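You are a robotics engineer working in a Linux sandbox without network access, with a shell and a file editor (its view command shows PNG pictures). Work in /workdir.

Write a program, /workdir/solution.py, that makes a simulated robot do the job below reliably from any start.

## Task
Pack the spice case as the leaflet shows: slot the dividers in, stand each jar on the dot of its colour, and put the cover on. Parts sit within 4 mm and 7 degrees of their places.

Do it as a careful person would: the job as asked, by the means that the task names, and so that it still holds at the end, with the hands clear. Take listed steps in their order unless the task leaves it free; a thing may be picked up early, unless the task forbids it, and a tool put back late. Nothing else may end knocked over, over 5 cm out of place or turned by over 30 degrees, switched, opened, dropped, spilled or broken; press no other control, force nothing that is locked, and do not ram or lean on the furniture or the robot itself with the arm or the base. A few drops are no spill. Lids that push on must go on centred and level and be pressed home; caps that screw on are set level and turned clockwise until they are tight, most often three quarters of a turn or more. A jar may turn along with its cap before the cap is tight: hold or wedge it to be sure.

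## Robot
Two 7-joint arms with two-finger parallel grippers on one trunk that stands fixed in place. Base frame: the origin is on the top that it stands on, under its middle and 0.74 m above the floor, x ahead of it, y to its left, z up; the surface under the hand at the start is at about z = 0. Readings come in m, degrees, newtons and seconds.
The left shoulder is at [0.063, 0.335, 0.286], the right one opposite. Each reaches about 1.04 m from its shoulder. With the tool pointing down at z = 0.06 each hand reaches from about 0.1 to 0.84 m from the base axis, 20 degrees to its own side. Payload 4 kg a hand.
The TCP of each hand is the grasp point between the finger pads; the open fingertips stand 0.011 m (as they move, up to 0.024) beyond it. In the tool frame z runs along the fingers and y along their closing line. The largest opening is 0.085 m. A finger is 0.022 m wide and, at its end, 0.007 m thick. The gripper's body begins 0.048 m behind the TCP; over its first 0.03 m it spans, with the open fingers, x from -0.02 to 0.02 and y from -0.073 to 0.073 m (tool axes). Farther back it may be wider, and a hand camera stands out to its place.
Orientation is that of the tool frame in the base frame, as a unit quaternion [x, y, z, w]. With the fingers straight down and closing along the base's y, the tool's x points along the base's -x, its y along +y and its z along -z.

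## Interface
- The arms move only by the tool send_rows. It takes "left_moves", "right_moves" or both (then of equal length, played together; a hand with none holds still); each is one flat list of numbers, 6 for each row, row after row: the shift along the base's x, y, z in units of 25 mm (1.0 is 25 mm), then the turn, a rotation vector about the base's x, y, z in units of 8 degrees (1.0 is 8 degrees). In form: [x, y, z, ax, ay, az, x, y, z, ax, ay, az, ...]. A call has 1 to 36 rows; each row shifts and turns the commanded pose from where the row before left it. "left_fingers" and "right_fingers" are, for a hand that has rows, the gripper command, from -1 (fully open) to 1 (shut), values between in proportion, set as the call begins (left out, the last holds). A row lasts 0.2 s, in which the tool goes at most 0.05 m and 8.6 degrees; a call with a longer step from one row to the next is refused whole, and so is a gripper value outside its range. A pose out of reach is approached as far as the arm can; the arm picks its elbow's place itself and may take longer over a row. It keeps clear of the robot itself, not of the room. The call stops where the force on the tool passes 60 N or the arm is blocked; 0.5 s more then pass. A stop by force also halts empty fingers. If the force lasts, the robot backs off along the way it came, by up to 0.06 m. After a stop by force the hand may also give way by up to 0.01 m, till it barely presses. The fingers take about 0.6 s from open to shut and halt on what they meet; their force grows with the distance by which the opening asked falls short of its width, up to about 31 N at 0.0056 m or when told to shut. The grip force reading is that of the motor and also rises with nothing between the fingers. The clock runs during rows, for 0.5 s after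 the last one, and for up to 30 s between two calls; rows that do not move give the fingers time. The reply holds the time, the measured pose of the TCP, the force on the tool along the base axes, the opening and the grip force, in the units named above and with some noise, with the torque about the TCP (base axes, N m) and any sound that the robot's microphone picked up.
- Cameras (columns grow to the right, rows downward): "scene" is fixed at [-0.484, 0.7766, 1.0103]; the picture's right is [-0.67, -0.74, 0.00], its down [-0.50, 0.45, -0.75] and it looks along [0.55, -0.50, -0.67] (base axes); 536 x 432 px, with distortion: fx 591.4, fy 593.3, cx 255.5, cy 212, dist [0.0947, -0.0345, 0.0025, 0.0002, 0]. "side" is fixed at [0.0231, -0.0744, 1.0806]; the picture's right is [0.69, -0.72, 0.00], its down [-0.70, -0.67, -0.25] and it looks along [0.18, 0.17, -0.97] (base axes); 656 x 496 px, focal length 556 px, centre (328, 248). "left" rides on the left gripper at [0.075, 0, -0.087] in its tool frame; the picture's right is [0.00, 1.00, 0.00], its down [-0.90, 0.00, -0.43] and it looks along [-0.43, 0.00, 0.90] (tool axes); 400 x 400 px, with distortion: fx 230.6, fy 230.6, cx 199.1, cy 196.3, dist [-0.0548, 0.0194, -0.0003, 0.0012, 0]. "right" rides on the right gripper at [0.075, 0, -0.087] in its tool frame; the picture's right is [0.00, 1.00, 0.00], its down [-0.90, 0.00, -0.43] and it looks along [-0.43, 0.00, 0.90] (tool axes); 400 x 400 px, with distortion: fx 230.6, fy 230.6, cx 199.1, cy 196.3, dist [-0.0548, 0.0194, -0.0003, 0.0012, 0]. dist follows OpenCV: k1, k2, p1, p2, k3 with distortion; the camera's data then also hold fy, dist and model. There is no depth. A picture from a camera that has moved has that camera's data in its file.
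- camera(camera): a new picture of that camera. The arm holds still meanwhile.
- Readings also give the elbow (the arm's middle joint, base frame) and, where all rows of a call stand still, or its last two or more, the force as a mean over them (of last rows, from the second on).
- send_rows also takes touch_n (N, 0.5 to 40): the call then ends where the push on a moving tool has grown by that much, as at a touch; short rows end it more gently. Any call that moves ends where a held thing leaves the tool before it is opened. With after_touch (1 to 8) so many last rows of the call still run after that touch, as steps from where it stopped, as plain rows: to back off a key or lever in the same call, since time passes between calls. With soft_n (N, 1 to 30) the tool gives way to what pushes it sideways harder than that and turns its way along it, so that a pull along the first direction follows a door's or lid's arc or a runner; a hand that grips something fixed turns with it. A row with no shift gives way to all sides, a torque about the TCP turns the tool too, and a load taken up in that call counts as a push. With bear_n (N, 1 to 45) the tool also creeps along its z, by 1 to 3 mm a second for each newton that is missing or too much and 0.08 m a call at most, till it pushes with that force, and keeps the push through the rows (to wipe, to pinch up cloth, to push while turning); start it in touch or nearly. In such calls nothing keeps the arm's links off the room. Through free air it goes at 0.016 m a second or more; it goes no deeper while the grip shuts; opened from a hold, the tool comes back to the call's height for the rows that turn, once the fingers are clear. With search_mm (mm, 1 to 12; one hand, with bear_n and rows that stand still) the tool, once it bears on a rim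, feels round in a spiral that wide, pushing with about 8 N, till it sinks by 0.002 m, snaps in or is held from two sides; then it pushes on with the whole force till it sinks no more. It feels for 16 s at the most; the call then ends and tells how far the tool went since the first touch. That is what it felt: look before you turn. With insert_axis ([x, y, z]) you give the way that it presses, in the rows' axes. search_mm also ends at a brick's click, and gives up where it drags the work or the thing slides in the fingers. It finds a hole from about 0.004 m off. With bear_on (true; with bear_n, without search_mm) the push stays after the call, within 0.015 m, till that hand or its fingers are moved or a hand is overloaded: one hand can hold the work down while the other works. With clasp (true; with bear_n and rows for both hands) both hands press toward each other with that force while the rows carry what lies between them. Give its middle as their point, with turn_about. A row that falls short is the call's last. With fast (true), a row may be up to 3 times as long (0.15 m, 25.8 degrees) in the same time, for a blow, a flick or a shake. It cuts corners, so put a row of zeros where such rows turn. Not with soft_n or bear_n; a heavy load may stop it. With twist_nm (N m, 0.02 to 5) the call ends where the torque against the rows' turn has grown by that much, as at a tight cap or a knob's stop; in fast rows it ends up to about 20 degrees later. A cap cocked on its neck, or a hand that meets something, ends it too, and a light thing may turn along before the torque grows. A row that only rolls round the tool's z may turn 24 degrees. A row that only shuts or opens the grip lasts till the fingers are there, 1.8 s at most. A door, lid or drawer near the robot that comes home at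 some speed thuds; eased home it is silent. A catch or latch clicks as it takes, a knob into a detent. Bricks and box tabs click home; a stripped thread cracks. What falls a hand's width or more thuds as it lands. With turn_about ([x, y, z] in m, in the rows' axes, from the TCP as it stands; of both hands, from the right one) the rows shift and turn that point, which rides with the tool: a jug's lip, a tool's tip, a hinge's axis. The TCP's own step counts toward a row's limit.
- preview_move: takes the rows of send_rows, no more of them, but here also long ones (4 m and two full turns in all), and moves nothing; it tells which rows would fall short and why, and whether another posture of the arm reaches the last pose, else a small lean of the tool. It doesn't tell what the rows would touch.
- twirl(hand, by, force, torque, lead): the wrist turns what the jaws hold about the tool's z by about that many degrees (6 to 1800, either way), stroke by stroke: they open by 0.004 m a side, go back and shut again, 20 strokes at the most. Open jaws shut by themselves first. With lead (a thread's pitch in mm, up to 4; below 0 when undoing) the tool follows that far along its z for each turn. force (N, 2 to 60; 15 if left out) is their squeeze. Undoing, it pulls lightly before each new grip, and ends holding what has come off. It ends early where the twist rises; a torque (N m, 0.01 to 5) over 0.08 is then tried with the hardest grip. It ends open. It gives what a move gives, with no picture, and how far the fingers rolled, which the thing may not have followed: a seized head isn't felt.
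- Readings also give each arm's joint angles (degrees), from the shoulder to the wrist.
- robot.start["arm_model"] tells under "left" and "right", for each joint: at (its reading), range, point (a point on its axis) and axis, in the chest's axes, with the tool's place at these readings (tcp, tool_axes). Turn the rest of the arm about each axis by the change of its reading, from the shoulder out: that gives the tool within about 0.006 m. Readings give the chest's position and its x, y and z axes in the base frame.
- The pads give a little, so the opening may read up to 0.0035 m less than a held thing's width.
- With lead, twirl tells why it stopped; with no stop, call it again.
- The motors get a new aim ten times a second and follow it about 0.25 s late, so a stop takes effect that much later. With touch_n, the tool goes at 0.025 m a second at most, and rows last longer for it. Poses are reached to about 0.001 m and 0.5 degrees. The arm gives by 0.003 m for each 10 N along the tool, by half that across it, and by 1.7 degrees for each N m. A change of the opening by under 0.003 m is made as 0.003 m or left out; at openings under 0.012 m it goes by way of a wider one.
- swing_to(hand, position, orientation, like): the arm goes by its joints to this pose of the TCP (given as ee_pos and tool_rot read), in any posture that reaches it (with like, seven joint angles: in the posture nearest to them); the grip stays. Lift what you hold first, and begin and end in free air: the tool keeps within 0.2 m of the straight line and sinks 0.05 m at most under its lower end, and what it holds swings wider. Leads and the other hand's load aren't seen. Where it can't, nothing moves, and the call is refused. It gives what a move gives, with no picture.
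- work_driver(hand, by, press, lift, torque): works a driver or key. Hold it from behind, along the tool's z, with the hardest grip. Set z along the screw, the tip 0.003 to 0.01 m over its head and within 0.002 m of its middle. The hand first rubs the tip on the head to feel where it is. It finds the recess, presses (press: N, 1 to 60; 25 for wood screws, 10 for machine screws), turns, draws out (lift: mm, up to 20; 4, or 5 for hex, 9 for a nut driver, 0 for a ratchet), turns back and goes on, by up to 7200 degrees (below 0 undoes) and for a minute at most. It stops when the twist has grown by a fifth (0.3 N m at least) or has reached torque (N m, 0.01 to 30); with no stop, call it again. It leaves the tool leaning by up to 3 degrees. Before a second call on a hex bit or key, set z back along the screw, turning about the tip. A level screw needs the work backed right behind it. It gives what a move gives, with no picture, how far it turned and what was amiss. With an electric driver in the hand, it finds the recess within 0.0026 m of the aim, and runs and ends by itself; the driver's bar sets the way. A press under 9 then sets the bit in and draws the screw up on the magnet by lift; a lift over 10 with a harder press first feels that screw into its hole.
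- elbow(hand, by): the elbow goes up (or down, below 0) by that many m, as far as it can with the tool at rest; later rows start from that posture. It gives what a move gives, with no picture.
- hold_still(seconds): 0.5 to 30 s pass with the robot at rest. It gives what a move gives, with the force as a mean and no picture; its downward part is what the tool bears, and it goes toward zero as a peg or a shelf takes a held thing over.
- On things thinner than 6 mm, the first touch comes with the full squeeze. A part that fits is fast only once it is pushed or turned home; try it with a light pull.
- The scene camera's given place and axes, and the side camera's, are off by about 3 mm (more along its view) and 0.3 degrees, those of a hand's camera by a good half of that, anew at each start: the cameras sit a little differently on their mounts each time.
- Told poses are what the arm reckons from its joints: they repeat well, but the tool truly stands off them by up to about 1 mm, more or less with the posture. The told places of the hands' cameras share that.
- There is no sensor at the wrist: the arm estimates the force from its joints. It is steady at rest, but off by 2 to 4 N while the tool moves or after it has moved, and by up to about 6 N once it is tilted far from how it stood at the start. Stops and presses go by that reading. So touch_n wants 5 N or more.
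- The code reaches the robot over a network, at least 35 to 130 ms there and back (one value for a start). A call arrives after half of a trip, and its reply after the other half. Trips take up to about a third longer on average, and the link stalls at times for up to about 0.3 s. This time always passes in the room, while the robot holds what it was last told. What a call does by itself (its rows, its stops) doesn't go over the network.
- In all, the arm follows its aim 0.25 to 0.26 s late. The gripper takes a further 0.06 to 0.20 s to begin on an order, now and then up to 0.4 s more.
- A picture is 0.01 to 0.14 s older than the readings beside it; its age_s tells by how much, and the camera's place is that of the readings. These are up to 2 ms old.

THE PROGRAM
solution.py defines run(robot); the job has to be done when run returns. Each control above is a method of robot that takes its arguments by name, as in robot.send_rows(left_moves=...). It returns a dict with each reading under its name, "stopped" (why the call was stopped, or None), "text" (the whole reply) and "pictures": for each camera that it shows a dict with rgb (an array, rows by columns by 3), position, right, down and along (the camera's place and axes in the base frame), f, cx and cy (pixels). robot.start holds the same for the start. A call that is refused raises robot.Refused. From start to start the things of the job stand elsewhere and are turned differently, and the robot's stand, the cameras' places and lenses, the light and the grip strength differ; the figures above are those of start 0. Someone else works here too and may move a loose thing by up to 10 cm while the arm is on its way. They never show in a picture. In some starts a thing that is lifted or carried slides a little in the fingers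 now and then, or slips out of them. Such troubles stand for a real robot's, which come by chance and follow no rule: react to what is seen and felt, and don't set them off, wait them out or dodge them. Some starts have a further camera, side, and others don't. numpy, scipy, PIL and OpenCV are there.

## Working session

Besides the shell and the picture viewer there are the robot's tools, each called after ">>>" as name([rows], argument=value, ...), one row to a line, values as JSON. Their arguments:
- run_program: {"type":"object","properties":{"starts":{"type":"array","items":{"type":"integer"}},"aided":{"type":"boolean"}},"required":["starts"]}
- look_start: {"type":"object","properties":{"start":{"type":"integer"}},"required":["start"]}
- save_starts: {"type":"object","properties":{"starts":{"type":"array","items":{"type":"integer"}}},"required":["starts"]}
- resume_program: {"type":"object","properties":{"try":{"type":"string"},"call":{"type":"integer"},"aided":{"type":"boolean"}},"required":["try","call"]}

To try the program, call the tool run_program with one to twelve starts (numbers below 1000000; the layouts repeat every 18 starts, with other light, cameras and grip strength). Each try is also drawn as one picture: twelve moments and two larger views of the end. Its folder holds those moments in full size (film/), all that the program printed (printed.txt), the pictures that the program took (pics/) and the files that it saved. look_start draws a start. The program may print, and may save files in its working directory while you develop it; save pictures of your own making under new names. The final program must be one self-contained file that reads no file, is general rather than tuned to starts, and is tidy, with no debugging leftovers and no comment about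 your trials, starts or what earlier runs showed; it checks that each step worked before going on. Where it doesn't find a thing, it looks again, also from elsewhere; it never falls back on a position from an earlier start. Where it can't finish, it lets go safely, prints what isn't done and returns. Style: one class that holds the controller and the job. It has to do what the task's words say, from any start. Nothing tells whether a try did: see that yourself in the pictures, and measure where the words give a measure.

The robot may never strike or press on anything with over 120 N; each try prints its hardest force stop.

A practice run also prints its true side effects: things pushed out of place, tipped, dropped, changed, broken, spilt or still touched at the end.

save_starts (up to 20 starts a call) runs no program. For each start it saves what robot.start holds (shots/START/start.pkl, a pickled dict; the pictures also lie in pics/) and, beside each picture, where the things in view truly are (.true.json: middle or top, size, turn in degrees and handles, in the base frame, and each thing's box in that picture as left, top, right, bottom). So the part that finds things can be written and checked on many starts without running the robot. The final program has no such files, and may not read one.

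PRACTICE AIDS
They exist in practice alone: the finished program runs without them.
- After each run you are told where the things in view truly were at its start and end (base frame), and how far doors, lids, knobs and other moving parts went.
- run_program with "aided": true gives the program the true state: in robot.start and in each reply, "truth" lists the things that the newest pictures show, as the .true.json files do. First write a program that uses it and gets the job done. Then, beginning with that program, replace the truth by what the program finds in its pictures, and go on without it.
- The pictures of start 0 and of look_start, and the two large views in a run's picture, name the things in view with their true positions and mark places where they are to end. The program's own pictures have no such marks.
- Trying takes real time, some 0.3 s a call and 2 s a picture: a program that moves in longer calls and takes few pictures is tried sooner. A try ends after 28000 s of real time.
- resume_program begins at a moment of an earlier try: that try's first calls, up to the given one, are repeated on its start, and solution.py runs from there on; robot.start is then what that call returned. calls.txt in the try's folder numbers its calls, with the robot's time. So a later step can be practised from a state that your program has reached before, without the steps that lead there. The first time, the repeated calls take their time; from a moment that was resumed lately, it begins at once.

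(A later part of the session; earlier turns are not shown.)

```bash
cd /workdir; ls; ls runs; wc -l src/*.py; cat dev/build.sh; cat dev/tail.py; cat truth.txt | head -80
```

```text
dev
pics
runs
shots
solution.py
src
src_v0
start0
truth.txt
view
002_start6
003_start0
004_start0
006_start0
007_start19
007_start20
007_start22
007_start24
007_start27
007_start28
008_start36
008_start37
008_start42
008_start46
008_start49
008_start52
  171 src/a_head.py
  319 src/b_see.py
  122 src/c_find.py
  278 src/d_move.py
  365 src/e_job.py
 1255 total
#!/bin/bash
cd /workdir; cat src/*.py > solution.py
if [ "$1" != final ]; then cat dev/tail.py >> solution.py; fi
python -m py_compile solution.py && wc -l solution.py; rm -rf __pycache__


# ============================== development logging (not part of the final program)
import pickle, time, traceback
np.set_printoptions(precision=2, suppress=True, linewidth=200)


class Spy:
    def __init__(self, robot):
        self._r = robot; self.start = robot.start; self.Refused = robot.Refused; self.n = 0
        self.truth = robot.start.get("truth"); self.clock = 0; self.last = robot.start; self.log = None
    def __getattr__(self, name):
        f = getattr(self._r, name)
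        def call(**k):
            self.n += 1
            try:
                r = f(**k)
            except self.Refused as e:
                self.log("  REFUSED", name, str(e)[:200]); raise
            if r.get("truth") is not None: self.truth = r["truth"]
            if "clock" in r: self.clock = r["clock"]
            if "left_ee_pos" in r: self.last = r
            if r.get("stopped"): self.log("  stop:", str(r["stopped"])[:110], "touch", k.get("touch_n"))
            if name == "preview_move" and "fall short" in r["text"]: self.log("  preview:", r["text"][:160])
            for line in r.get("text", "").split("\n"):
                if "sound" in line.lower() or "heard" in line.lower(): self.log("  SOUND", line[:150])
            return r
        return call


class Debug(Packer):
    def __init__(self, robot):
        self.file = open("log.txt", "w"); self.shots = []; self.t0 = time.time()
        robot = Spy(robot); robot.log = self.log
        super().__init__(robot)
    def log(self, *a):
        print("%3d %4.0f" % (self.robot.n, self.robot.clock), *a, file=self.file, flush=True)
    def true(self, name, pose):
        key = {"case": "spice case", "cover": "spice case cover"}.get(name, "cross divider" if name in CROSS else name + " jar" if name in JARS else name)
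        h = {"case": .025, "cover": .0375}.get(name, .035 if name in JARS else .022)
        c = apply(pose, [(0, 0, h)])[0]
        ts = [t for t in self.robot.truth or [] if t["name"] == key]
        s = "(%.3f %.3f %.3f t%.0f y%.0f)" % (*c, angle(pose[:3, 2], UP), heading(pose[:3, 2 if name in JARS else 0]))
        if not ts: return s
        t = min(ts, key=lambda t: norm(c - t["centre"]))
        return s + " err %s tilt %s yaw %+.1f" % (((c - t["centre"]) * 1000).round(1), t["tilt"], 0 if name in JARS else (heading(pose[:3, 0]) - t["yaw"] + 90) % 180 - 90)
    def develop(self, hand, shot):
        p = super().develop(hand, shot)
        st = {k: v for k, v in self.robot.last.items() if k not in ("pictures", "truth", "arm_model")}
        tag = "/".join(f.name for f in traceback.extract_stack()[:-2] if f.name in ("survey", "search", "pick", "aim", "lower", "insert", "inspect", "set_down", "look_round", "hand_over"))
        self.shots.append(dict(shot, hand=hand, name=tag, state=st, truth=self.robot.truth, call=self.robot.n, things=dict(self.things), packed=dict(self.packed), cells=dict(self.cells),
                               load=self.load and dict(vars(self.load))))
        p.index = len(self.shots) - 1
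        return p
    def calibrate(self, hand, pictures):
        super().calibrate(hand, pictures)
        self.log("mount", hand, (self.mount[hand] - CAMERA_MOUNT)[:3, 3] * 1000, self.table[hand], len(pictures))
    def refine(self, name, pose, pictures):
        g = super().refine(name, pose, pictures)
        self.log("    refine", name, [p.index for p in pictures][:3], "q %.2f c %.2f n %d" % (g.quality, g.colour, g.seen), self.true(name, g.pose))
        return g
    def find(self, name, *a):
        r = super().find(name, *a); self.log("  find", name, r and self.true(name, self.things[name])); return r
    def search(self, name, *a, **k):
        self.log("SEARCH", name); return super().search(name, *a, **k)
    def read_dots(self, p):
        r = super().read_dots(p); self.log("dots", r, {k: tuple(np.round(np.array(v) / CELL, 1)) for k, v in self.cells.items()}); return r
    def plan(self, name, goals):
        t = time.time(); p = super().plan(name, goals)
        if p:
            a, b = self.split(p.hand, self.things[name] @ p.grasp), self.split(p.hand, p.goal @ p.grasp)
            self.log("PLAN", name, p.hand, "cost %.2f lean %.0f/%.0f roll %.0f/%.0f" % (p.cost, norm(a[0]), norm(b[0]), a[2], b[2]), "goal", p.goal[:3, 3].round(3), "%.1fs" % (time.time() - t))
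        else: self.log("NO PLAN", name, len(goals))
        return p
    def pick(self, plan):
        r = super().pick(plan); self.log("  pick", r, "width", self.width[plan.hand], self.joints[plan.hand]); return r
    def travel(self, hand, goal):
        r = super().travel(hand, goal)
        if not r: self.log("  TRAVEL FAILED", hand, goal[:3, 3].round(3), self.tool[hand][:3, 3].round(3), self.joints[hand])
        return r
    def fit(self, guesses, pictures, others):
        r = super().fit(guesses, pictures, others)
        if len(guesses) > 1 or self.load and guesses[0].name == self.load.name:
            for g in guesses: self.log("    fit", g.name, [p.index for p in pictures], "q %.2f n %d" % (g.quality, g.seen), "d", (g.change * g.spread * [1e3, 1e3, 1e3, 1, 1, 1]).round(1), self.true(g.name, g.pose))
        return r
    def watch(self, goal):
        w = self.watched; super().watch(goal)
        if w is None:
            o = OTHER[self.load.hand]; e = (self.tool[o] @ CAMERA_MOUNT)
            self.log("  watch", self.watched is not None, "slope %.0f off %.0f" % (angle(e[:3, 2], -UP) - 13.5, (heading(e[:3, 2]) - heading(self.tool[self.load.hand][:3, 1]) + 90) % 180 - 90), self.joints[o])
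    def misfit(self, name, pose):
        r = super().misfit(name, pose)
        if r[0] < 0.03: self.log("  misfit", name, "side %.1f high %.1f turn %.1f" % (r[0] * 1000, r[1] * 1000, r[2]))
        return r
    def lower(self, goal, offset, touch):
        r = super().lower(goal, offset, touch); self.log("  lower", offset, touch, "OK" if r else "FAILED"); return r
    def swing_to(self, hand, pose):
        j = self.joints[hand]; super().swing_to(hand, pose); self.log("  swing", hand, j, self.joints[hand])
    def run(self):
        try:
            super().run()
        except Exception:
            self.log(traceback.format_exc()); print(traceback.format_exc()[-600:])
        finally:
            self.log("END", list(self.packed), "real %.0f" % (time.time() - self.t0), "pics", len(self.shots))
            pickle.dump(self.shots, open("shots.pkl", "wb"))


def run(robot):
    Debug(robot).run()
== 0 ['scene', 'right', 'left', 'side'] [0.5271, 0.4029, 0.3031] [0.4564, -0.0534, 0.2672] [0.0, -0.0, 0.2857] [0.06, 0.33, -0.1283] [0.06, -0.33, -0.1283] [-0.484   0.7766  1.0103]
    clothes basket [0.345, 0.642, 0.045] [0.22, 0.29, 0.09] -90.0 0
    cross divider [0.237, 0.44, 0.031] [0.109, 0.003, 0.044] -90.0 0
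    cross divider [0.238, 0.304, 0.031] [0.109, 0.003, 0.044] -90.0 0
    divider board [0.342, 0.373, 0.013] [0.27, 0.28, 0.025] -90.0 0
    jar board [0.345, -0.22, 0.005] [0.27, 0.28, 0.009] -90.0 0
    long divider [0.307, 0.373, 0.031] [0.166, 0.003, 0.044] -90.0 0
    mint jar [0.111, -0.008, 0.035] [0.05, 0.05, 0.07] -18.0 0
    paprika jar [0.399, -0.159, 0.044] [0.05, 0.05, 0.07] 17.0 0
    pepper jar [0.24, -0.15, 0.044] [0.05, 0.05, 0.07] 3.0 0
    salt jar [0.45, -0.242, 0.044] [0.05, 0.05, 0.07] -73.0 0
    spice case [0.323, 0.063, 0.025] [0.175, 0.118, 0.05] 121.0 0
    spice case cover [0.472, 0.391, 0.047] [0.184, 0.127, 0.075] 0.0 0
    spice case leaflet [0.605, 0.07, 0.133] [0.42, 0.193, 0.265] -90.0 0
    sumac jar [0.32, -0.121, 0.044] [0.05, 0.05, 0.07] -180.0 0
    teal t-shirt [0.363, 0.654, 0.04] None None None
    turmeric jar [0.184, -0.273, 0.04] [0.05, 0.05, 0.07] 110.0 14
== 1 ['scene', 'right', 'left', 'side'] [0.5434, 0.0179, 0.3017] [0.2758, -0.7537, 0.2644] [-0.0001, 0.0001, 0.2857] [0.06, 0.33, -0.1283] [0.06, -0.33, -0.1283] [-0.7096 -1.1288  1.3506]
    cross divider [0.235, 0.158, 0.031] [0.109, 0.003, 0.044] -91.0 0
    cross divider [0.238, 0.294, 0.031] [0.109, 0.003, 0.044] -91.0 0
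    divider board [0.341, 0.224, 0.013] [0.27, 0.28, 0.025] -91.0 0
    long divider [0.306, 0.225, 0.031] [0.166, 0.003, 0.044] -91.0 0
    mint jar [0.374, -0.571, 0.035] [0.05, 0.05, 0.07] 136.0 0
    paprika jar [0.27, -0.314, 0.044] [0.05, 0.05, 0.07] 51.0 0
    pepper jar [0.345, -0.467, 0.044] [0.05, 0.05, 0.07] -12.0 0
    salt jar [0.161, -0.518, 0.035] [0.05, 0.05, 0.07] -169.0 0
    spice case [0.347, -0.073, 0.025] [0.175, 0.118, 0.05] -119.0 0
    spice case cover [0.454, 0.233, 0.047] [0.184, 0.127, 0.075] -175.0 0
    spice case leaflet [0.605, -0.08, 0.133] [0.42, 0.193, 0.265] -90.0 0
    sumac jar [0.154, -0.448, 0.025] [0.05, 0.05, 0.07] 96.0 90
    turmeric jar [0.139, -0.151, 0.035] [0.05, 0.05, 0.07] 105.0 0
== 2 ['scene', 'right', 'left', 'side'] [0.4534, 0.0749, 0.3542] [0.4153, -0.3507, 0.334] [-0.0, 0.0001, 0.2859] [0.06, 0.33, -0.1283] [0.06, -0.33, -0.1283] [0.9123 0.0448 0.8593]
    cross divider [0.218, 0.213, 0.031] [0.109, 0.003, 0.044] -91.0 0
    cross divider [0.221, 0.349, 0.031] [0.109, 0.003, 0.044] -91.0 0
    divider board [0.324, 0.279, 0.013] [0.27, 0.28, 0.025] -91.0 0
    jar board [0.343, -0.321, 0.005] [0.27, 0.28, 0.009] -87.0 0
    long divider [0.289, 0.28, 0.031] [0.166, 0.003, 0.044] -91.0 0
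    mint jar [0.175, -0.21, 0.04] [0.05, 0.05, 0.07] -104.0 15
    paprika jar [0.357, -0.217, 0.044] [0.05, 0.05, 0.07] -63.0 0
    pepper jar [0.21, -0.376, 0.044] [0.05, 0.05, 0.07] -168.0 0
    salt jar [0.433, -0.434, 0.044] [0.05, 0.05, 0.07] -38.0 0
    spice case [0.354, -0.023, 0.025] [0.175, 0.118, 0.05] -32.0 0
    spice case cover [0.411, 0.293, 0.047] [0.184, 0.127, 0.075] 11.0 0
    spice case leaflet [0.605, -0.03, 0.133] [0.42, 0.193, 0.265] -90.0 0
    sumac jar [0.455, -0.197, 0.044] [0.05, 0.05, 0.07] 81.0 0
    turmeric jar [0.269, -0.448, 0.044] [0.05, 0.05, 0.07] -103.0 0
== 3 ['scene', 'right', 'left', 'side'] [0.4541, 0.0724, 0.3556] [0.3593, -0.2859, 0.345] [-0.0003, 0.0001, 0.2858] [0.06, 0.33, -0.1283] [0.06, -0.33, -0.1283] [-0.5648 -1.3346  1.1201]
    cross divider [0.24, 0.142, 0.031] [0.109, 0.003, 0.044] -90.0 0
    cross divider [0.24, 0.278, 0.031] [0.109, 0.003, 0.044] -90.0 0
    divider board [0.345, 0.21, 0.013] [0.27, 0.28, 0.025] -90.0 0
    jar board [0.341, -0.376, 0.005] [0.27, 0.28, 0.009] -88.0 0
    long divider [0.31, 0.21, 0.031] [0.166, 0.003, 0.044] -90.0 0
    mint jar [0.061, -0.15, 0.035] [0.05, 0.05, 0.07] -23.0 0
    paprika jar [0.269, -0.259, 0.044] [0.05, 0.05, 0.07] -86.0 0
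    pepper jar [0.34, -0.285, 0.044] [0.05, 0.05, 0.07] 111.0 0
    salt jar [0.471, -0.452, 0.044] [0.05, 0.05, 0.07] -101.0 0
    spice case [0.335, -0.084, 0.025] [0.175, 0.118, 0.05] 166.0 0
    spice case cover [0.462, 0.28, 0.047] [0.184, 0.127, 0.075] 14.0 0
    spice case leaflet [0.605, -0.08, 0.133] [0.42, 0.193, 0.265] -90.0 0
    sumac jar [0.218, -0.382, 0.044] [0.05, 0.05, 0.07] -143.0 0
    turmeric jar [0.291, -0.533, 0.04] [0.05, 0.05, 0.07] -35.0 15
== 4 ['scene', 'right', 'left', 'side'] [0.5399, 0.0602, 0.3021] [0.5267, -0.5426, 0.2654] [0.0001, -0.0002, 0.2857] [0.06, 0.33, -0.1283] [0.06, -0.33, -0.1283] [ 0.8646 -0.4537  0.9288]
    cross divider [0.235, 0.282, 0.031] [0.109, 0.003, 0.044] -87.0 0
    cross divider [0.241, 0.146, 0.031] [0.109, 0.003, 0.044] -87.0 0
    divider board [0.343, 0.219, 0.013] [0.27, 0.28, 0.025] -87.0 0
    jar board [0.332, -0.389, 0.005] [0.27, 0.28, 0.009] -97.0 0
    long divider [0.308, 0.217, 0.031] [0.166, 0.003, 0.044] -87.0 0
    mint jar [0.438, -0.564, 0.039] [0.05, 0.05, 0.07] -135.0 12
    paprika jar [0.196, -0.401, 0.044] [0.05, 0.05, 0.07] -11.0 0
    pepper jar [0.342, -0.304, 0.044] [0.05, 0.05, 0.07] 176.0 0
    salt jar [0.118, -0.176, 0.035] [0.05, 0.05, 0.07] 131.0 0
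    spice case [0.36, -0.1, 0.025] [0.175, 0.118, 0.05] -95.0 0
    spice case cover [0.487, 0.263, 0.046] [0.184, 0.127, 0.075] 4.0 5
    spice case leaflet [0.605, -0.08, 0.133] [0.42, 0.193, 0.265] -90.0 0
    sumac jar [0.583, -0.376, 0.035] [0.05, 0.05, 0.07] 48.0 0
    turmeric jar [0.298, -0.483, 0.044] [0.05, 0.05, 0.07] 24.0 0
== 5 ['scene', 'right', 'left', 'side'] [0.4962, 0.3925, 0.3143] [0.3757, -0.0131, 0.3461] [-0.0001, 0.0, 0.2858] [0.06, 0.33, -0.1283] [0.06, -0.33, -0.1283] [ 0.8145 -0.052   0.9858]
    clothes basket [0.345, 0.692, 0.045] [0.22, 0.29, 0.09] -90.0 0
    cross divider [0.241, 0.348, 0.031] [0.109, 0.003, 0.044] -90.0 0
    cross divider [0.242, 0.484, 0.031] [0.109, 0.003, 0.044] -90.0 0
```

```bash
cd /workdir; cat src/a_head.py src/b_see.py
```

```text
"""Packs the spice case: dividers in, each jar on the dot of its colour, cover on.

Poses are 4 x 4 matrices in the base frame; lengths are in metres, angles in degrees.
A thing's own frame has its origin in the middle of its bottom, x along its length and z up.
"""
import itertools
from types import SimpleNamespace

import cv2
import numpy as np
from numpy.linalg import inv, norm
from scipy.optimize import linear_sum_assignment
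from scipy.spatial.transform import Rotation

HANDS = ("left", "right")
OTHER = {"left": "right", "right": "left"}
SIDE = {"left": 1, "right": -1}
UP = np.array([0.0, 0.0, 1.0])

# The robot: largest opening, TCP to wrist, the arm's two links, and a posture with the elbow up.
OPEN = 0.085
WRIST = 0.309
UPPER_ARM = 0.4208
FOREARM = 0.3143
POSTURE = [-15, 5, 0, 100, 0, 75, -45]
# Hands and loads cross the table above this height.
CRUISE = 0.105

# The case: pitch of its cells, and heights of its floor, its rim, the packed jars and the cover's lower edge.
CELL = 0.057
FLOOR = 0.004
RIM = 0.05
CAPS = 0.074
COVER_SEAT = 0.0275
CELLS = [(i * CELL, j * CELL) for j in (0.5, -0.5) for i in (1, 0, -1)]

LONG = "long divider"
CROSS = ("first cross divider", "second cross divider")
DIVIDERS = (*CROSS, LONG)
JARS = ("mint", "paprika", "turmeric", "sumac", "pepper", "salt")
# The leaflet's steps; within a step the order is free.
STEPS = ((LONG,), CROSS, JARS[:3], JARS[3:], ("cover",))

# Where the hands look from to see the whole table: target, distance, heading and slope of the view.
SURVEY = {"left": [((0.27, 0.4, 0), 0.42, 200, 30), ((0.27, 0.2, 0), 0.4, 195, 32),
                   ((0.42, 0.3, 0), 0.45, -90, 12), ((0.35, 0.03, 0), 0.42, -90, 18)],
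          "right": [((0.42, -0.42, 0), 0.48, 90, 12), ((0.2, -0.42, 0), 0.45, 150, 25),
                    ((0.2, -0.1, 0), 0.45, 150, 22), ((0.42, -0.1, 0), 0.45, 90, 15)]}
TABLE = (-0.05, 0.75, -0.75, 0.75)

# Middle and tolerance of log(red / green) and log(blue / green) against the table top,
# and of the log brightness against the bright parts of the picture.
COLOURS = {"mint": ((-0.82, -0.3, -0.6), (0.36, 0.36, 1.6)),
           "paprika": ((1.08, 0.1, -0.4), (0.52, 0.36, 1.6)),
           "turmeric": ((0.15, -1.5, -0.2), (0.28, 0.85, 1.5)),
           "sumac": ((0.5, 1.02, -0.8), (0.36, 0.45, 1.5)),
           "pepper": ((-0.1, 0.32, -2.0), (0.25, 0.3, 1.0)),
           "salt": ((-0.72, 0.9, -0.6), (0.34, 0.3, 1.5)),
           "teal": ((-0.7, 0.4, -0.8), (0.25, 0.17, 1.2)),
           "walnut": ((0.2, -0.14, -0.7), (0.12, 0.2, 0.9)),
           "birch": ((0.08, -0.09, -0.68), (0.13, 0.19, 0.8)),
           "white": ((-0.13, 0.28, 0.15), (0.1, 0.12, 0.45)),
           "table": ((0, 0, -0.2), (0.13, 0.22, 0.8)),
           "ground": ((-0.07, 0.12, -0.2), (0.3, 0.45, 1.0))}


def shift(x=0.0, y=0.0, z=0.0):
    pose = np.eye(4)
    pose[:3, 3] = x, y, z
    return pose


def turn(x=0.0, y=0.0, z=0.0):
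    pose = np.eye(4)
    pose[:3, :3] = cv2.Rodrigues(np.radians([x, y, z]))[0]
    return pose


def apply(pose, points):
    return np.asarray(points) @ np.swapaxes(pose[..., :3, :3], -1, -2) + pose[..., None, :3, 3]


def rotvec(pose):
    return Rotation.from_matrix(pose[..., :3, :3]).as_rotvec(degrees=True)


def unit(vectors):
    return vectors / np.maximum(norm(vectors, axis=-1, keepdims=True), 1e-9)


def angle(a, b):
    return np.degrees(np.arccos(np.clip((a * b).sum(-1), -1, 1)))


def swing(a, b):
    """The shortest rotation vector that turns direction a into direction b."""
    return unit(np.cross(a, b)) * angle(a, b)[..., None]


def heading(vectors):
    return np.degrees(np.arctan2(vectors[..., 1], vectors[..., 0]))


def wrap(degrees):
    return (degrees + 180) % 360 - 180


def near(a, b, distance, degrees):
    return norm(a[:3, 3] - b[:3, 3]) < distance and norm(rotvec(a @ inv(b))) < degrees


def middle(pose):
    """A point inside a thing."""
    return apply(pose, [(0, 0, 0.03)])[0]


def excess(value, scale):
    """A cost that begins where a value passes zero."""
    return (np.maximum(value, 0) / scale) ** 2


def loop(corners):
    return list(zip(corners, corners[1:] + corners[:1]))


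def rectangle(x, y, z):
    return [(x, y, z), (-x, y, z), (-x, -y, z), (x, -y, z)]


def box_edges(x, y, low, high):
    bottom, top = rectangle(x, y, low), rectangle(x, y, high)
    return loop(bottom) + loop(top) + list(zip(bottom, top))


def circle(radius, z, x=0.0, y=0.0, count=28):
    return [(x + radius * np.cos(a), y + radius * np.sin(a), z) for a in np.arange(count) * 2 * np.pi / count]


def fingertip(opening):
    """How far the fingertips stand beyond the TCP."""
    return 0.024 - 0.013 * (opening / OPEN) ** 2.4


DOWN = turn(y=180)
CAMERA_MOUNT = shift(0.075, 0, -0.0872) @ turn(y=-25.5) @ turn(z=90)
HOME = {hand: shift(0.36, SIDE[hand] * 0.45, 0.3) @ turn(z=180 + SIDE[hand] * 60) @ DOWN for hand in HANDS}


class Packer:
    """Sees with the hand cameras, plans for both arms and packs the case."""

    def __init__(self, robot):
        self.robot = robot
        self.random = np.random.default_rng(0)
        self.things = {}  # poses of the loose things that have been found
        self.sources = {}  # the pictures in which each was found
        self.packed = {}  # poses of the packed things in the case's frame
        self.cells = {}  # each jar's place in the case's frame
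        self.load = None  # what a hand holds, and how
        self.watched = None  # the pose of the holding hand that the free hand is watching
        self.overview = []  # pictures of the whole table
        self.shapes = {name: self.shape(name) for name in ("leaflet", "cover", "pads", *DIVIDERS, *JARS)}
        self.shapes["case"] = self.case_shape()
        self.mount = {hand: CAMERA_MOUNT for hand in HANDS}
        self.table = {hand: np.array([0.19, -0.4, 0]) for hand in HANDS}
        self.tool, self.width, self.elbow, self.joints = {}, {}, {}, {}
        self.note(robot.start)
        model = robot.start["arm_model"]
        self.shoulder = {hand: np.add(robot.start["chest position"], model[hand]["point"][1]) for hand in HANDS}
        self.roll_sense = {hand: -np.sign(np.dot(model[hand]["axis"][6], model[hand]["tool_axes"][2])) for hand in HANDS}

    # ------------------------------------------------------------------ shapes

    @staticmethod
    def shape(name):
        """A thing in its own frame: solids (boxes and cylinders), edges, round sides and groups of colour marks."""
        def marked(look, points):
            return [(look, point) for point in points]

        solids, edges, sides, marks = [], [], [], []
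        if name == "cover":
            solids = [(shift(z=0.0238), (0.092, 0.0635, 0.0238)), (shift(z=0.06), (0.03, 0.003, 0.014))]
            edges = box_edges(0.0918, 0.0633, 0, 0.0476) + loop(rectangle(0.028, 0.003, 0.074))[::2]
            edges += loop(rectangle(0.035, 0.003, 0.0476))
            marks = [marked("teal", rectangle(0.085, 0.056, 0.047) + rectangle(0.085, 0.02, 0.047)
                            + rectangle(0.03, 0.056, 0.047) + rectangle(0.085, 0.056, 0.008)),
                     marked("no teal", rectangle(0.11, 0.03, 0.025) + rectangle(0.05, 0.082, 0.025)
                            + [(x, 0, 0.064) for x in (-0.02, -0.01, 0, 0.01, 0.02)])]
        elif name == "leaflet":
            slope = turn(y=28.4)
            solids = [(slope @ shift(0.003, 0, 0.15), (0.003, 0.21, 0.151)), (shift(0.13, 0, 0.06), (0.06, 0.21, 0.06))]
            edges = loop(list(apply(slope @ shift(z=0.15) @ turn(y=90), rectangle(0.15, 0.21, 0))))
            heights = (0.008, 0.1, 0.2)
            marks = [marked("white", apply(slope, [(0, y, z) for y in (-0.2, -0.1, 0, 0.1, 0.2) for z in heights])),
                     marked("no white", [(-0.02, y, 0) for y in (-0.15, -0.05, 0.05, 0.15)]
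                            + list(apply(slope, [(0, y, z) for y in (-0.23, 0.23) for z in heights])))]
        elif name == "pads":
            for s in (-1, 1):
                edges += [((0.0102, s * 0.0432, 0.0085), (0.0102, s * 0.049, 0.0085)),
                          ((0.0072, s * 0.04235, 0.0105), (-0.005, s * 0.04235, 0.0105)),
                          ((-0.0108, s * 0.0425, 0.0035), (-0.0108, s * 0.0425, -0.0225)),
                          ((0.0112, s * 0.0489, 0.0045), (0.0112, s * 0.0489, -0.0235)),
                          ((0.0112, s * 0.04375, 0.0045), (0.0112, s * 0.04375, -0.0235)),
                          ((0.0112, s * 0.044, -0.0266), (0.0112, s * 0.0485, -0.0266))]
        elif name in DIVIDERS:
            half = 0.083 if name == LONG else 0.0545
            solids = [(shift(z=0.022), (half, 0.0015, 0.022))]
            notches = [(x, 0.024, 0.04) for x in (-CELL / 2, CELL / 2)] if name == LONG else [(0, 0.004, 0.02)]
            edges = box_edges(half, 0.0015, 0, 0.044) + [((x + dx, y, low), (x + dx, y, high)) for x, low, high in notches
                                                         for dx in (-0.002, 0.002) for y in (-0.0015, 0.0015)]
            along = np.linspace(0.004 - half, half - 0.004, 6)
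            marks = [marked("birch", [(x, 0, z) for x in along for z in (0.022, 0.037)]),
                     marked("no birch", [(s * (half + 0.009), 0, z) for s in (-1, 1) for z in (0.005, 0.02, 0.035)]),
                     marked("edge", [(x, 0, 0.044) for x in along] + [(s * half, 0, z) for s in (-1, 1) for z in (0.01, 0.03)]),
                     marked("ground", rectangle(half + 0.016, 0.016, 0))]
        else:
            solids = [(shift(z=0.0235), (0.025, 0.021)), (shift(z=0.046), (0.021, 0.0025)), (shift(z=0.06), (0.018, 0.01))]
            rings = [(0.01645, 0.07), (0.018, 0.0687), (0.018, 0.0528)] + [(0.025, z) for z in (0.0444, 0.041, 0.0075, 0.003)]
            for radius, z in rings:
                edges += loop(circle(radius, z))
            sides = [(0.025, 0.004, 0.044), (0.018, 0.054, 0.068)]
            marks = [marked(name, circle(0.011, 0.063, count=7) + circle(0.017, 0.036, count=3) + circle(0.017, 0.01, count=3)),
                     marked("no " + name, circle(0.045, 0.035, count=8) + circle(0.034, 0.07, count=4))]
            if name == "pepper":
                marks.append(marked("ground", circle(0.05, 0.01, count=8)))
        return SimpleNamespace(solids=solids, edges=np.array(edges), sides=sides, marks=marks)

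    def case_shape(self):
        """The case together with its dots and what is packed in it."""
        solids = [(shift(s * 0.0858, 0, RIM / 2), (0.00175, 0.059, RIM / 2)) for s in (-1, 1)]
        solids += [(shift(0, s * 0.0573, RIM / 2), (0.0875, 0.00175, RIM / 2)) for s in (-1, 1)]
        solids += [(shift(z=FLOOR / 2), (0.0875, 0.059, FLOOR / 2))] + self.solids(self.packed)
        outer = box_edges(0.0875, 0.059, 0, RIM)
        edges = outer[:4] + outer[8:] + loop(rectangle(0.0862, 0.0577, RIM)) + box_edges(0.084, 0.0555, FLOOR, RIM)
        for name in set(DIVIDERS) & set(self.packed):
            edges += list(apply(self.packed[name], self.shapes[name].edges))
        walls = rectangle(0.085, 0.03, 0.03) + rectangle(0.06, 0.056, 0.03) + rectangle(0.02, 0.056, 0.03)
        dots = []
        for look, cell in self.cells.items() or [("dot", cell) for cell in CELLS]:
            edges += loop(circle(0.0165, FLOOR, *cell, 20))
            dots += [(look, point) for point in circle(0.009, CAPS - 0.005 if look in self.packed else FLOOR, *cell, 3)]
        return SimpleNamespace(solids=solids, edges=np.array(edges), sides=[],
                               marks=[[("walnut", point) for point in walls], dots])

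    @staticmethod
    def hand_balls(opening):
        """Balls (x, y, z, radius) in the tool frame that cover the wrist, the camera and the fingers."""
        end, half = fingertip(opening), opening / 2
        balls = [(0, 0, -z, 0.042) for z in (0.125, 0.16, 0.2, 0.24, 0.28, 0.32)]
        balls += [(0.083, 0, -0.1, 0.022), (0.055, 0, -0.115, 0.014), (-0.04, 0, -0.097, 0.025), (0, 0, -0.07, 0.024)]
        for s in (-1, 1):
            balls += [(x, s * (half + 0.0035), end - z, 0.004) for x in (-0.007, 0.007) for z in (0.004, 0.012)]
            balls += [(x, s * (half + 0.007), end - 0.024, 0.007) for x in (-0.004, 0.004)]
            balls += [(x, s * (half + 0.016), end - 0.047, 0.013) for x in (-0.006, 0.006)]
            balls += [(0, s * (0.036 + 0.22 * opening), end - 0.07, 0.02), (0, s * 0.05, -0.075, 0.02),
                      (0.06, s * 0.025, -0.157, 0.025)]
        return np.array(balls)

    @staticmethod
    def hand_solids(tool, opening):
        """Solids that cover the wrist, the camera and the fingers."""
        end, half = fingertip(opening), opening / 2
        solids = [(shift(z=-0.078), (0.022, 0.062, 0.032)), (shift(z=-0.24), (0.045, 0.14)),
                  (shift(0.0675, 0, -0.1315), (0.0375, 0.05, 0.0535)), (shift(-0.035, 0, -0.097), (0.03, 0.025, 0.025))]
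        for s in (-1, 1):
            solids += [(shift(0, s * (half + 0.0045), end - 0.019), (0.0115, 0.005, 0.0195)),
                       (shift(0, s * (half + 0.012), end - 0.03), (0.009, 0.007, 0.018)),
                       (shift(0, s * (half * 0.8 + 0.03), end - 0.062), (0.02, 0.026, 0.024))]
        return [(tool @ place, size) for place, size in solids]

    def solids(self, poses):
        return [(pose @ place, size) for name, pose in poses.items() for place, size in self.shapes[name].solids]

    @staticmethod
    def gap(points, solids):
        """How far each point lies outside the nearest solid."""
        gap = np.full(points.shape[:-1], np.inf)
        for pose, size in solids:
            local = np.abs((points - pose[:3, 3]) @ pose[:3, :3])
            if len(size) == 2:
                local = np.stack([norm(local[..., :2], axis=-1), local[..., 2]], -1)
            over = local - size
            gap = np.minimum(gap, norm(np.maximum(over, 0), axis=-1) + np.minimum(over.max(-1), 0))
        return gap

    # ------------------------------------------------------------------ pictures

    def develop(self, hand, shot):
        """An undistorted picture in log colours, with the tool's pose and both grippers' solids."""
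        lens = np.array([[shot["f"], 0, shot["cx"] - 0.5], [0, shot["f"], shot["cy"] - 0.5], [0, 0, 1]])
        taken = lens.copy()
        taken[1, 1] = shot.get("fy", shot["f"])
        maps = cv2.initUndistortRectifyMap(taken, np.array(shot.get("dist", np.zeros(5))), None, lens,
                                           shot["rgb"].shape[1::-1], cv2.CV_32FC1)
        rgb = cv2.remap(shot["rgb"].astype(np.float32), *maps, cv2.INTER_CUBIC, borderMode=cv2.BORDER_REPLICATE).clip(0)
        axes = Rotation.from_matrix(np.array([shot["right"], shot["down"], shot["along"]]).T).as_matrix()
        self.tool[hand][:3, :3] = axes @ CAMERA_MOUNT[:3, :3].T
        level = np.log(cv2.GaussianBlur(rgb, (0, 0), 1.0) + 4)
        bright = level.max(-1) - np.percentile(level[:len(level) // 2].max(-1), 80)
        tone = cv2.GaussianBlur(rgb, (0, 0), 0.6)
        picture = SimpleNamespace(
            hand=hand, tool=self.tool[hand].copy(), focal=shot["f"], centre=lens[:2, 2], size=np.array(rgb.shape[1::-1]),
            tone=2.5 * tone - 1.5 * tone.mean(-1, keepdims=True), matches={},
            colour=np.dstack([level[..., 0] - level[..., 1], level[..., 2] - level[..., 1], bright]),
            grippers=sum((self.hand_solids(self.tool[h], self.width[h]) for h in HANDS), []))
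        pixels = np.dstack(np.meshgrid(*(np.arange(1.5, n, 4) for n in picture.size)))
        rays = np.dstack([(pixels - picture.centre) / picture.focal, np.ones(pixels.shape[:2])])
        eye = self.eye(picture)
        clear = ~self.hidden(eye[:3, 3], apply(eye, rays.reshape(-1, 3)), picture.grippers, 0.002)
        picture.clear = cv2.resize(clear.reshape(rays.shape[:2]).astype(np.float32), rgb.shape[1::-1])
        return picture

    def eye(self, picture):
        return picture.tool @ self.mount[picture.hand]

    def project(self, picture, points):
        """Pixels of points, their depths, and which of them fall inside the picture."""
        local = apply(inv(self.eye(picture)), points)
        depth = np.maximum(local[..., 2], 1e-3)
        pixels = local[..., :2] / depth[..., None] * picture.focal + picture.centre
        return pixels, depth, (depth > 0.04) & ((pixels > 3) & (pixels < picture.size - 4)).all(-1)

    def match(self, picture, look):
        """How well each pixel fits a look, from 0 to 1: a colour, its absence, or being near a sharp edge."""
        if look not in picture.matches:
            if look == "edge":
                slope = sum((cv2.Sobel(picture.tone, -1, *order, scale=1 / 8) ** 2).sum(-1) for order in ((1, 0), (0, 1)))
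                match = cv2.dilate(slope / (slope + (0.1 * (picture.tone.mean(-1) + 25)) ** 2), np.ones((3, 3)))
            elif look == "dot":
                match = np.max([self.match(picture, jar) for jar in JARS], 0)
            elif look.startswith("no "):
                match = 1 - self.match(picture, look[3:])
            else:
                colour, tolerance = COLOURS[look]
                match = 1 / (1 + (((picture.colour - self.table[picture.hand] - colour) / tolerance) ** 2).sum(-1) ** 3)
            picture.matches[look] = match.astype(np.float32)
        return picture.matches[look]

    @staticmethod
    def hidden(eye, points, solids, margin):
        """Which points lie behind solids that are grown by a margin."""
        blocked = np.zeros(len(points), bool)
        for pose, size in solids:
            start, ray = (eye - pose[:3, 3]) @ pose[:3, :3], (points - eye) @ pose[:3, :3] + 1e-9
            half = np.array((size[0],) * (3 - len(size)) + tuple(size)) + margin
            a, b = (-half - start) / ray, (half - start) / ray
            enter, leave = np.minimum(a, b).max(1), np.maximum(a, b).min(1)
            if len(size) == 2:
                square = (ray[:, :2] ** 2).sum(1)
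                nearest = -(ray[:, :2] @ start[:2]) / square
                root = np.sqrt(np.maximum(nearest ** 2 - (start[:2] @ start[:2] - half[0] ** 2) / square, 0))
                enter, leave = np.maximum(enter, nearest - root), np.minimum(leave, nearest + root)
            blocked |= (enter < leave) & (enter < 1) & (enter > 0)
        return blocked

    # ------------------------------------------------------------------ fitting shapes to edges

    def outline(self, name, pose, picture, others):
        """Points on the edges of a thing that the picture can show, and their directions."""
        shape, eye = self.shapes[name], self.eye(picture)[:3, 3]
        edges = list(shape.edges)
        local = apply(inv(pose), [eye])[0]
        for (radius, low, high), s in itertools.product(shape.sides, (-1, 1)):
            if norm(local[:2]) > radius:
                a = np.radians(heading(local)) + s * np.arccos(radius / norm(local[:2]))
                edges.append([(radius * np.cos(a), radius * np.sin(a), z) for z in (low, high)])
        edges = apply(pose, np.array(edges))
        spans = edges[:, 1] - edges[:, 0]
        spacing = 4 * norm(pose[:3, 3] - eye) / picture.focal
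        counts = np.ceil(norm(spans, axis=1) / spacing).astype(int)
        which = np.repeat(np.arange(len(edges)), counts)
        points = edges[which, 0] + spans[which] * np.concatenate([(np.arange(n) + 0.5) / n for n in counts])[:, None]
        steps = spans[which] / counts[which, None]
        keep = self.project(picture, points)[2] & ~self.hidden(eye, points, self.solids({name: pose}), -0.0004)
        if name != "pads":
            keep[keep] = ~self.hidden(eye, points[keep], picture.grippers + self.solids(others), 0.001)
        return points[keep], steps[keep]

    def edge_data(self, name, pose, picture, others, reach):
        """Per outline point: the offsets and strengths of the picture's edges across it, and
        how many pixels the point moves across its edge for each metre that it moves in space."""
        points, steps = self.outline(name, pose, picture, others)
        if len(points) < 3:
            return None
        pixels, depth, _ = self.project(picture, points)
        along = self.project(picture, points + steps)[0] - pixels
        weight = np.minimum(norm(along, axis=1) / 4, 1)
        along = unit(along)
        across = along[:, ::-1] * (-1, 1)
        offsets = np.arange(-reach - 1.5, reach + 1.6, 0.5)
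        lines = [(pixels + k * along)[:, None] + offsets[:, None] * across[:, None] for k in (-1.5, 0, 1.5)]
        profile = sum(cv2.remap(picture.tone, line.astype(np.float32), None, cv2.INTER_LINEAR,
                                borderMode=cv2.BORDER_REPLICATE) for line in lines) / 3
        slope = norm(profile[:, 3:] - profile[:, :-3], axis=-1) / 1.5
        before, here, after = slope[:, :-2], slope[:, 1:-1], slope[:, 2:]
        faint = 0.06 * (profile[:, 2:-3].mean(-1) + 25)
        peaks = np.where((here > before) & (here >= after), here ** 2 / (here ** 2 + faint ** 2), 0)
        places = offsets[2:-3] + 0.25 + 0.25 * (after - before) / np.maximum(2 * here - before - after, 1e-6)
        best = np.argsort(-peaks, axis=1)[:, :2 + int(reach / 2.5)]
        tilt = -(across * (pixels - picture.centre)).sum(1) / picture.focal
        gain = np.column_stack([across, tilt]) @ self.eye(picture)[:3, :3].T * (picture.focal / depth)[:, None]
        return SimpleNamespace(points=points, gain=gain, weight=weight, strength=np.take_along_axis(peaks, best, 1),
                               offset=np.take_along_axis(places, best, 1).clip(-reach - 1, reach + 1))

    @staticmethod
    def guess(name, pose, spread, axes):
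        """A thing's pose with its uncertainty: three shifts and three turns, along the given axes."""
        return SimpleNamespace(name=name, prior=pose, pose=pose, axes=axes, spread=np.array(spread, float),
                               change=np.zeros(6), quality=0.0, seen=0.0)

    @staticmethod
    def nudge(guess, change):
        guess.change = guess.change + change
        step = guess.change * guess.spread
        guess.pose = guess.axes @ shift(*step[:3]) @ turn(*step[3:]) @ inv(guess.axes) @ guess.prior

    @staticmethod
    def slopes(guess, data):
        """Pixels that each outline point moves for one spread of each of the guess's six freedoms."""
        axes = guess.axes[:3, :3]
        moment = np.cross(data.points - guess.axes[:3, 3], data.gain)
        return np.hstack([data.gain @ axes, np.radians(moment @ axes)]) * guess.spread

    def snap(self, guess, pictures, others):
        """Searches within the guess's uncertainty for the pose whose outline meets the most edges."""
        nearest = min(norm(self.eye(p)[:3, 3] - guess.pose[:3, 3]) / p.focal for p in pictures)
        reach = float(np.clip(np.ceil((2.5 * guess.spread[:3].max() + 0.0015 * guess.spread[3:].max()) / nearest), 4, 22))
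        found = [d for d in (self.edge_data(guess.name, guess.pose, p, others, reach) for p in pictures) if d]
        if not found:
            return
        slopes = np.vstack([self.slopes(guess, d) for d in found])
        offset, strength = np.vstack([d.offset for d in found]), np.vstack([d.strength * d.weight[:, None] for d in found])
        grid = np.arange(-reach - 3, reach + 3, 0.25, dtype=np.float32)
        apart = (grid[:, None] - offset[:, None].astype(np.float32)) ** 2
        pool = np.zeros((1, 6))
        for width in (reach, reach / 2, 3.0, 1.8, 1.1, 0.7):
            scatter = np.linalg.cholesky(inv(slopes.T @ slopes / len(slopes) * 3 / width ** 2 + np.eye(6) * 0.7))
            pool = np.vstack([pool, np.repeat(pool, 1200 // len(pool), 0) + self.random.normal(size=(1200, 6)) @ scatter.T])
            table = (strength[:, None] / (1 + apart / (0.5 + 0.25 * width) ** 2)).max(-1)
            cells = ((pool @ slopes.T - grid[0]) * 4 + 0.5).astype(int).clip(0, len(grid) - 1)
            score = table[np.arange(len(table)), cells].sum(1) - ((pool + guess.change) ** 2).sum(1)
            pool = pool[np.argsort(-score)[:30]]
        self.nudge(guess, pool[0])

    def polish(self, guesses, pictures, others):
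        """Fits all guesses together by least squares; every picture but the first may be a little out of place."""
        size = 6 * len(guesses) + 3 * len(pictures)
        slack = np.zeros((len(pictures), 3))
        for width in (1.5, 1.1, 0.8, 0.8):
            normal = np.eye(size)
            pull = -np.concatenate([g.change for g in guesses] + [slack.ravel()])
            for i, guess in enumerate(guesses):
                scene = {**others, **{g.name: g.pose for g in guesses if g is not guess}}
                met = guess.seen = 0.0
                for j, picture in enumerate(pictures):
                    data = self.edge_data(guess.name, guess.pose, picture, scene, 4)
                    if not data:
                        continue
                    give = -data.gain * (0.0 if j == 0 else 0.0003 if picture.hand == pictures[0].hand else 0.001)
                    rows = np.zeros((len(give), size))
                    rows[:, 6 * i:6 * i + 6] = self.slopes(guess, data)
                    rows[:, 6 * len(guesses) + 3 * j:][:, :3] = give
                    miss = data.offset - (give @ slack[j])[:, None]
                    fit = data.strength / (1 + (miss / width) ** 2) ** 2
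                    miss, fit = np.take_along_axis(miss, fit.argmax(1)[:, None], 1)[:, 0], fit.max(1) * data.weight
                    normal += (rows.T * fit) @ rows
                    pull += (rows.T * fit) @ miss
                    met, guess.seen = met + np.sqrt(fit * data.weight).sum(), guess.seen + data.weight.sum()
                guess.quality = met / (guess.seen + 3)
            step = 1.3 * np.linalg.solve(normal, pull)
            slack += step[6 * len(guesses):].reshape(-1, 3)
            for i, guess in enumerate(guesses):
                self.nudge(guess, step[6 * i:6 * i + 6])

    def fit(self, guesses, pictures, others):
        for guess in guesses:
            self.snap(guess, pictures, {**others, **{g.name: g.pose for g in guesses if g is not guess}})
        self.polish(guesses, pictures, others)
        return guesses

    def calibrate(self, hand, pictures):
        """Takes the table's colour as the camera's reference, and finds its true mount from the open finger pads."""
        colours = np.vstack([p.colour[:p.size[1] // 2:3, ::3].reshape(-1, 3) for p in pictures])
        wood = (np.abs(colours - (0.22, -0.42, 0)) < (0.2, 0.32, 0.45)).all(1)
        self.table[hand] = np.median(colours[wood], axis=0) * (1, 1, 0)
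        steady = [SimpleNamespace(**{**vars(p), "tool": np.eye(4)}) for p in pictures]
        pads = self.guess("pads", np.eye(4), (0.002, 0.002, 0.002, 0.2, 0.2, 0.2), shift(*CAMERA_MOUNT[:3, 3]))
        self.fit([pads], steady, {})
        self.mount[hand] = inv(pads.pose) @ self.mount[hand]
```

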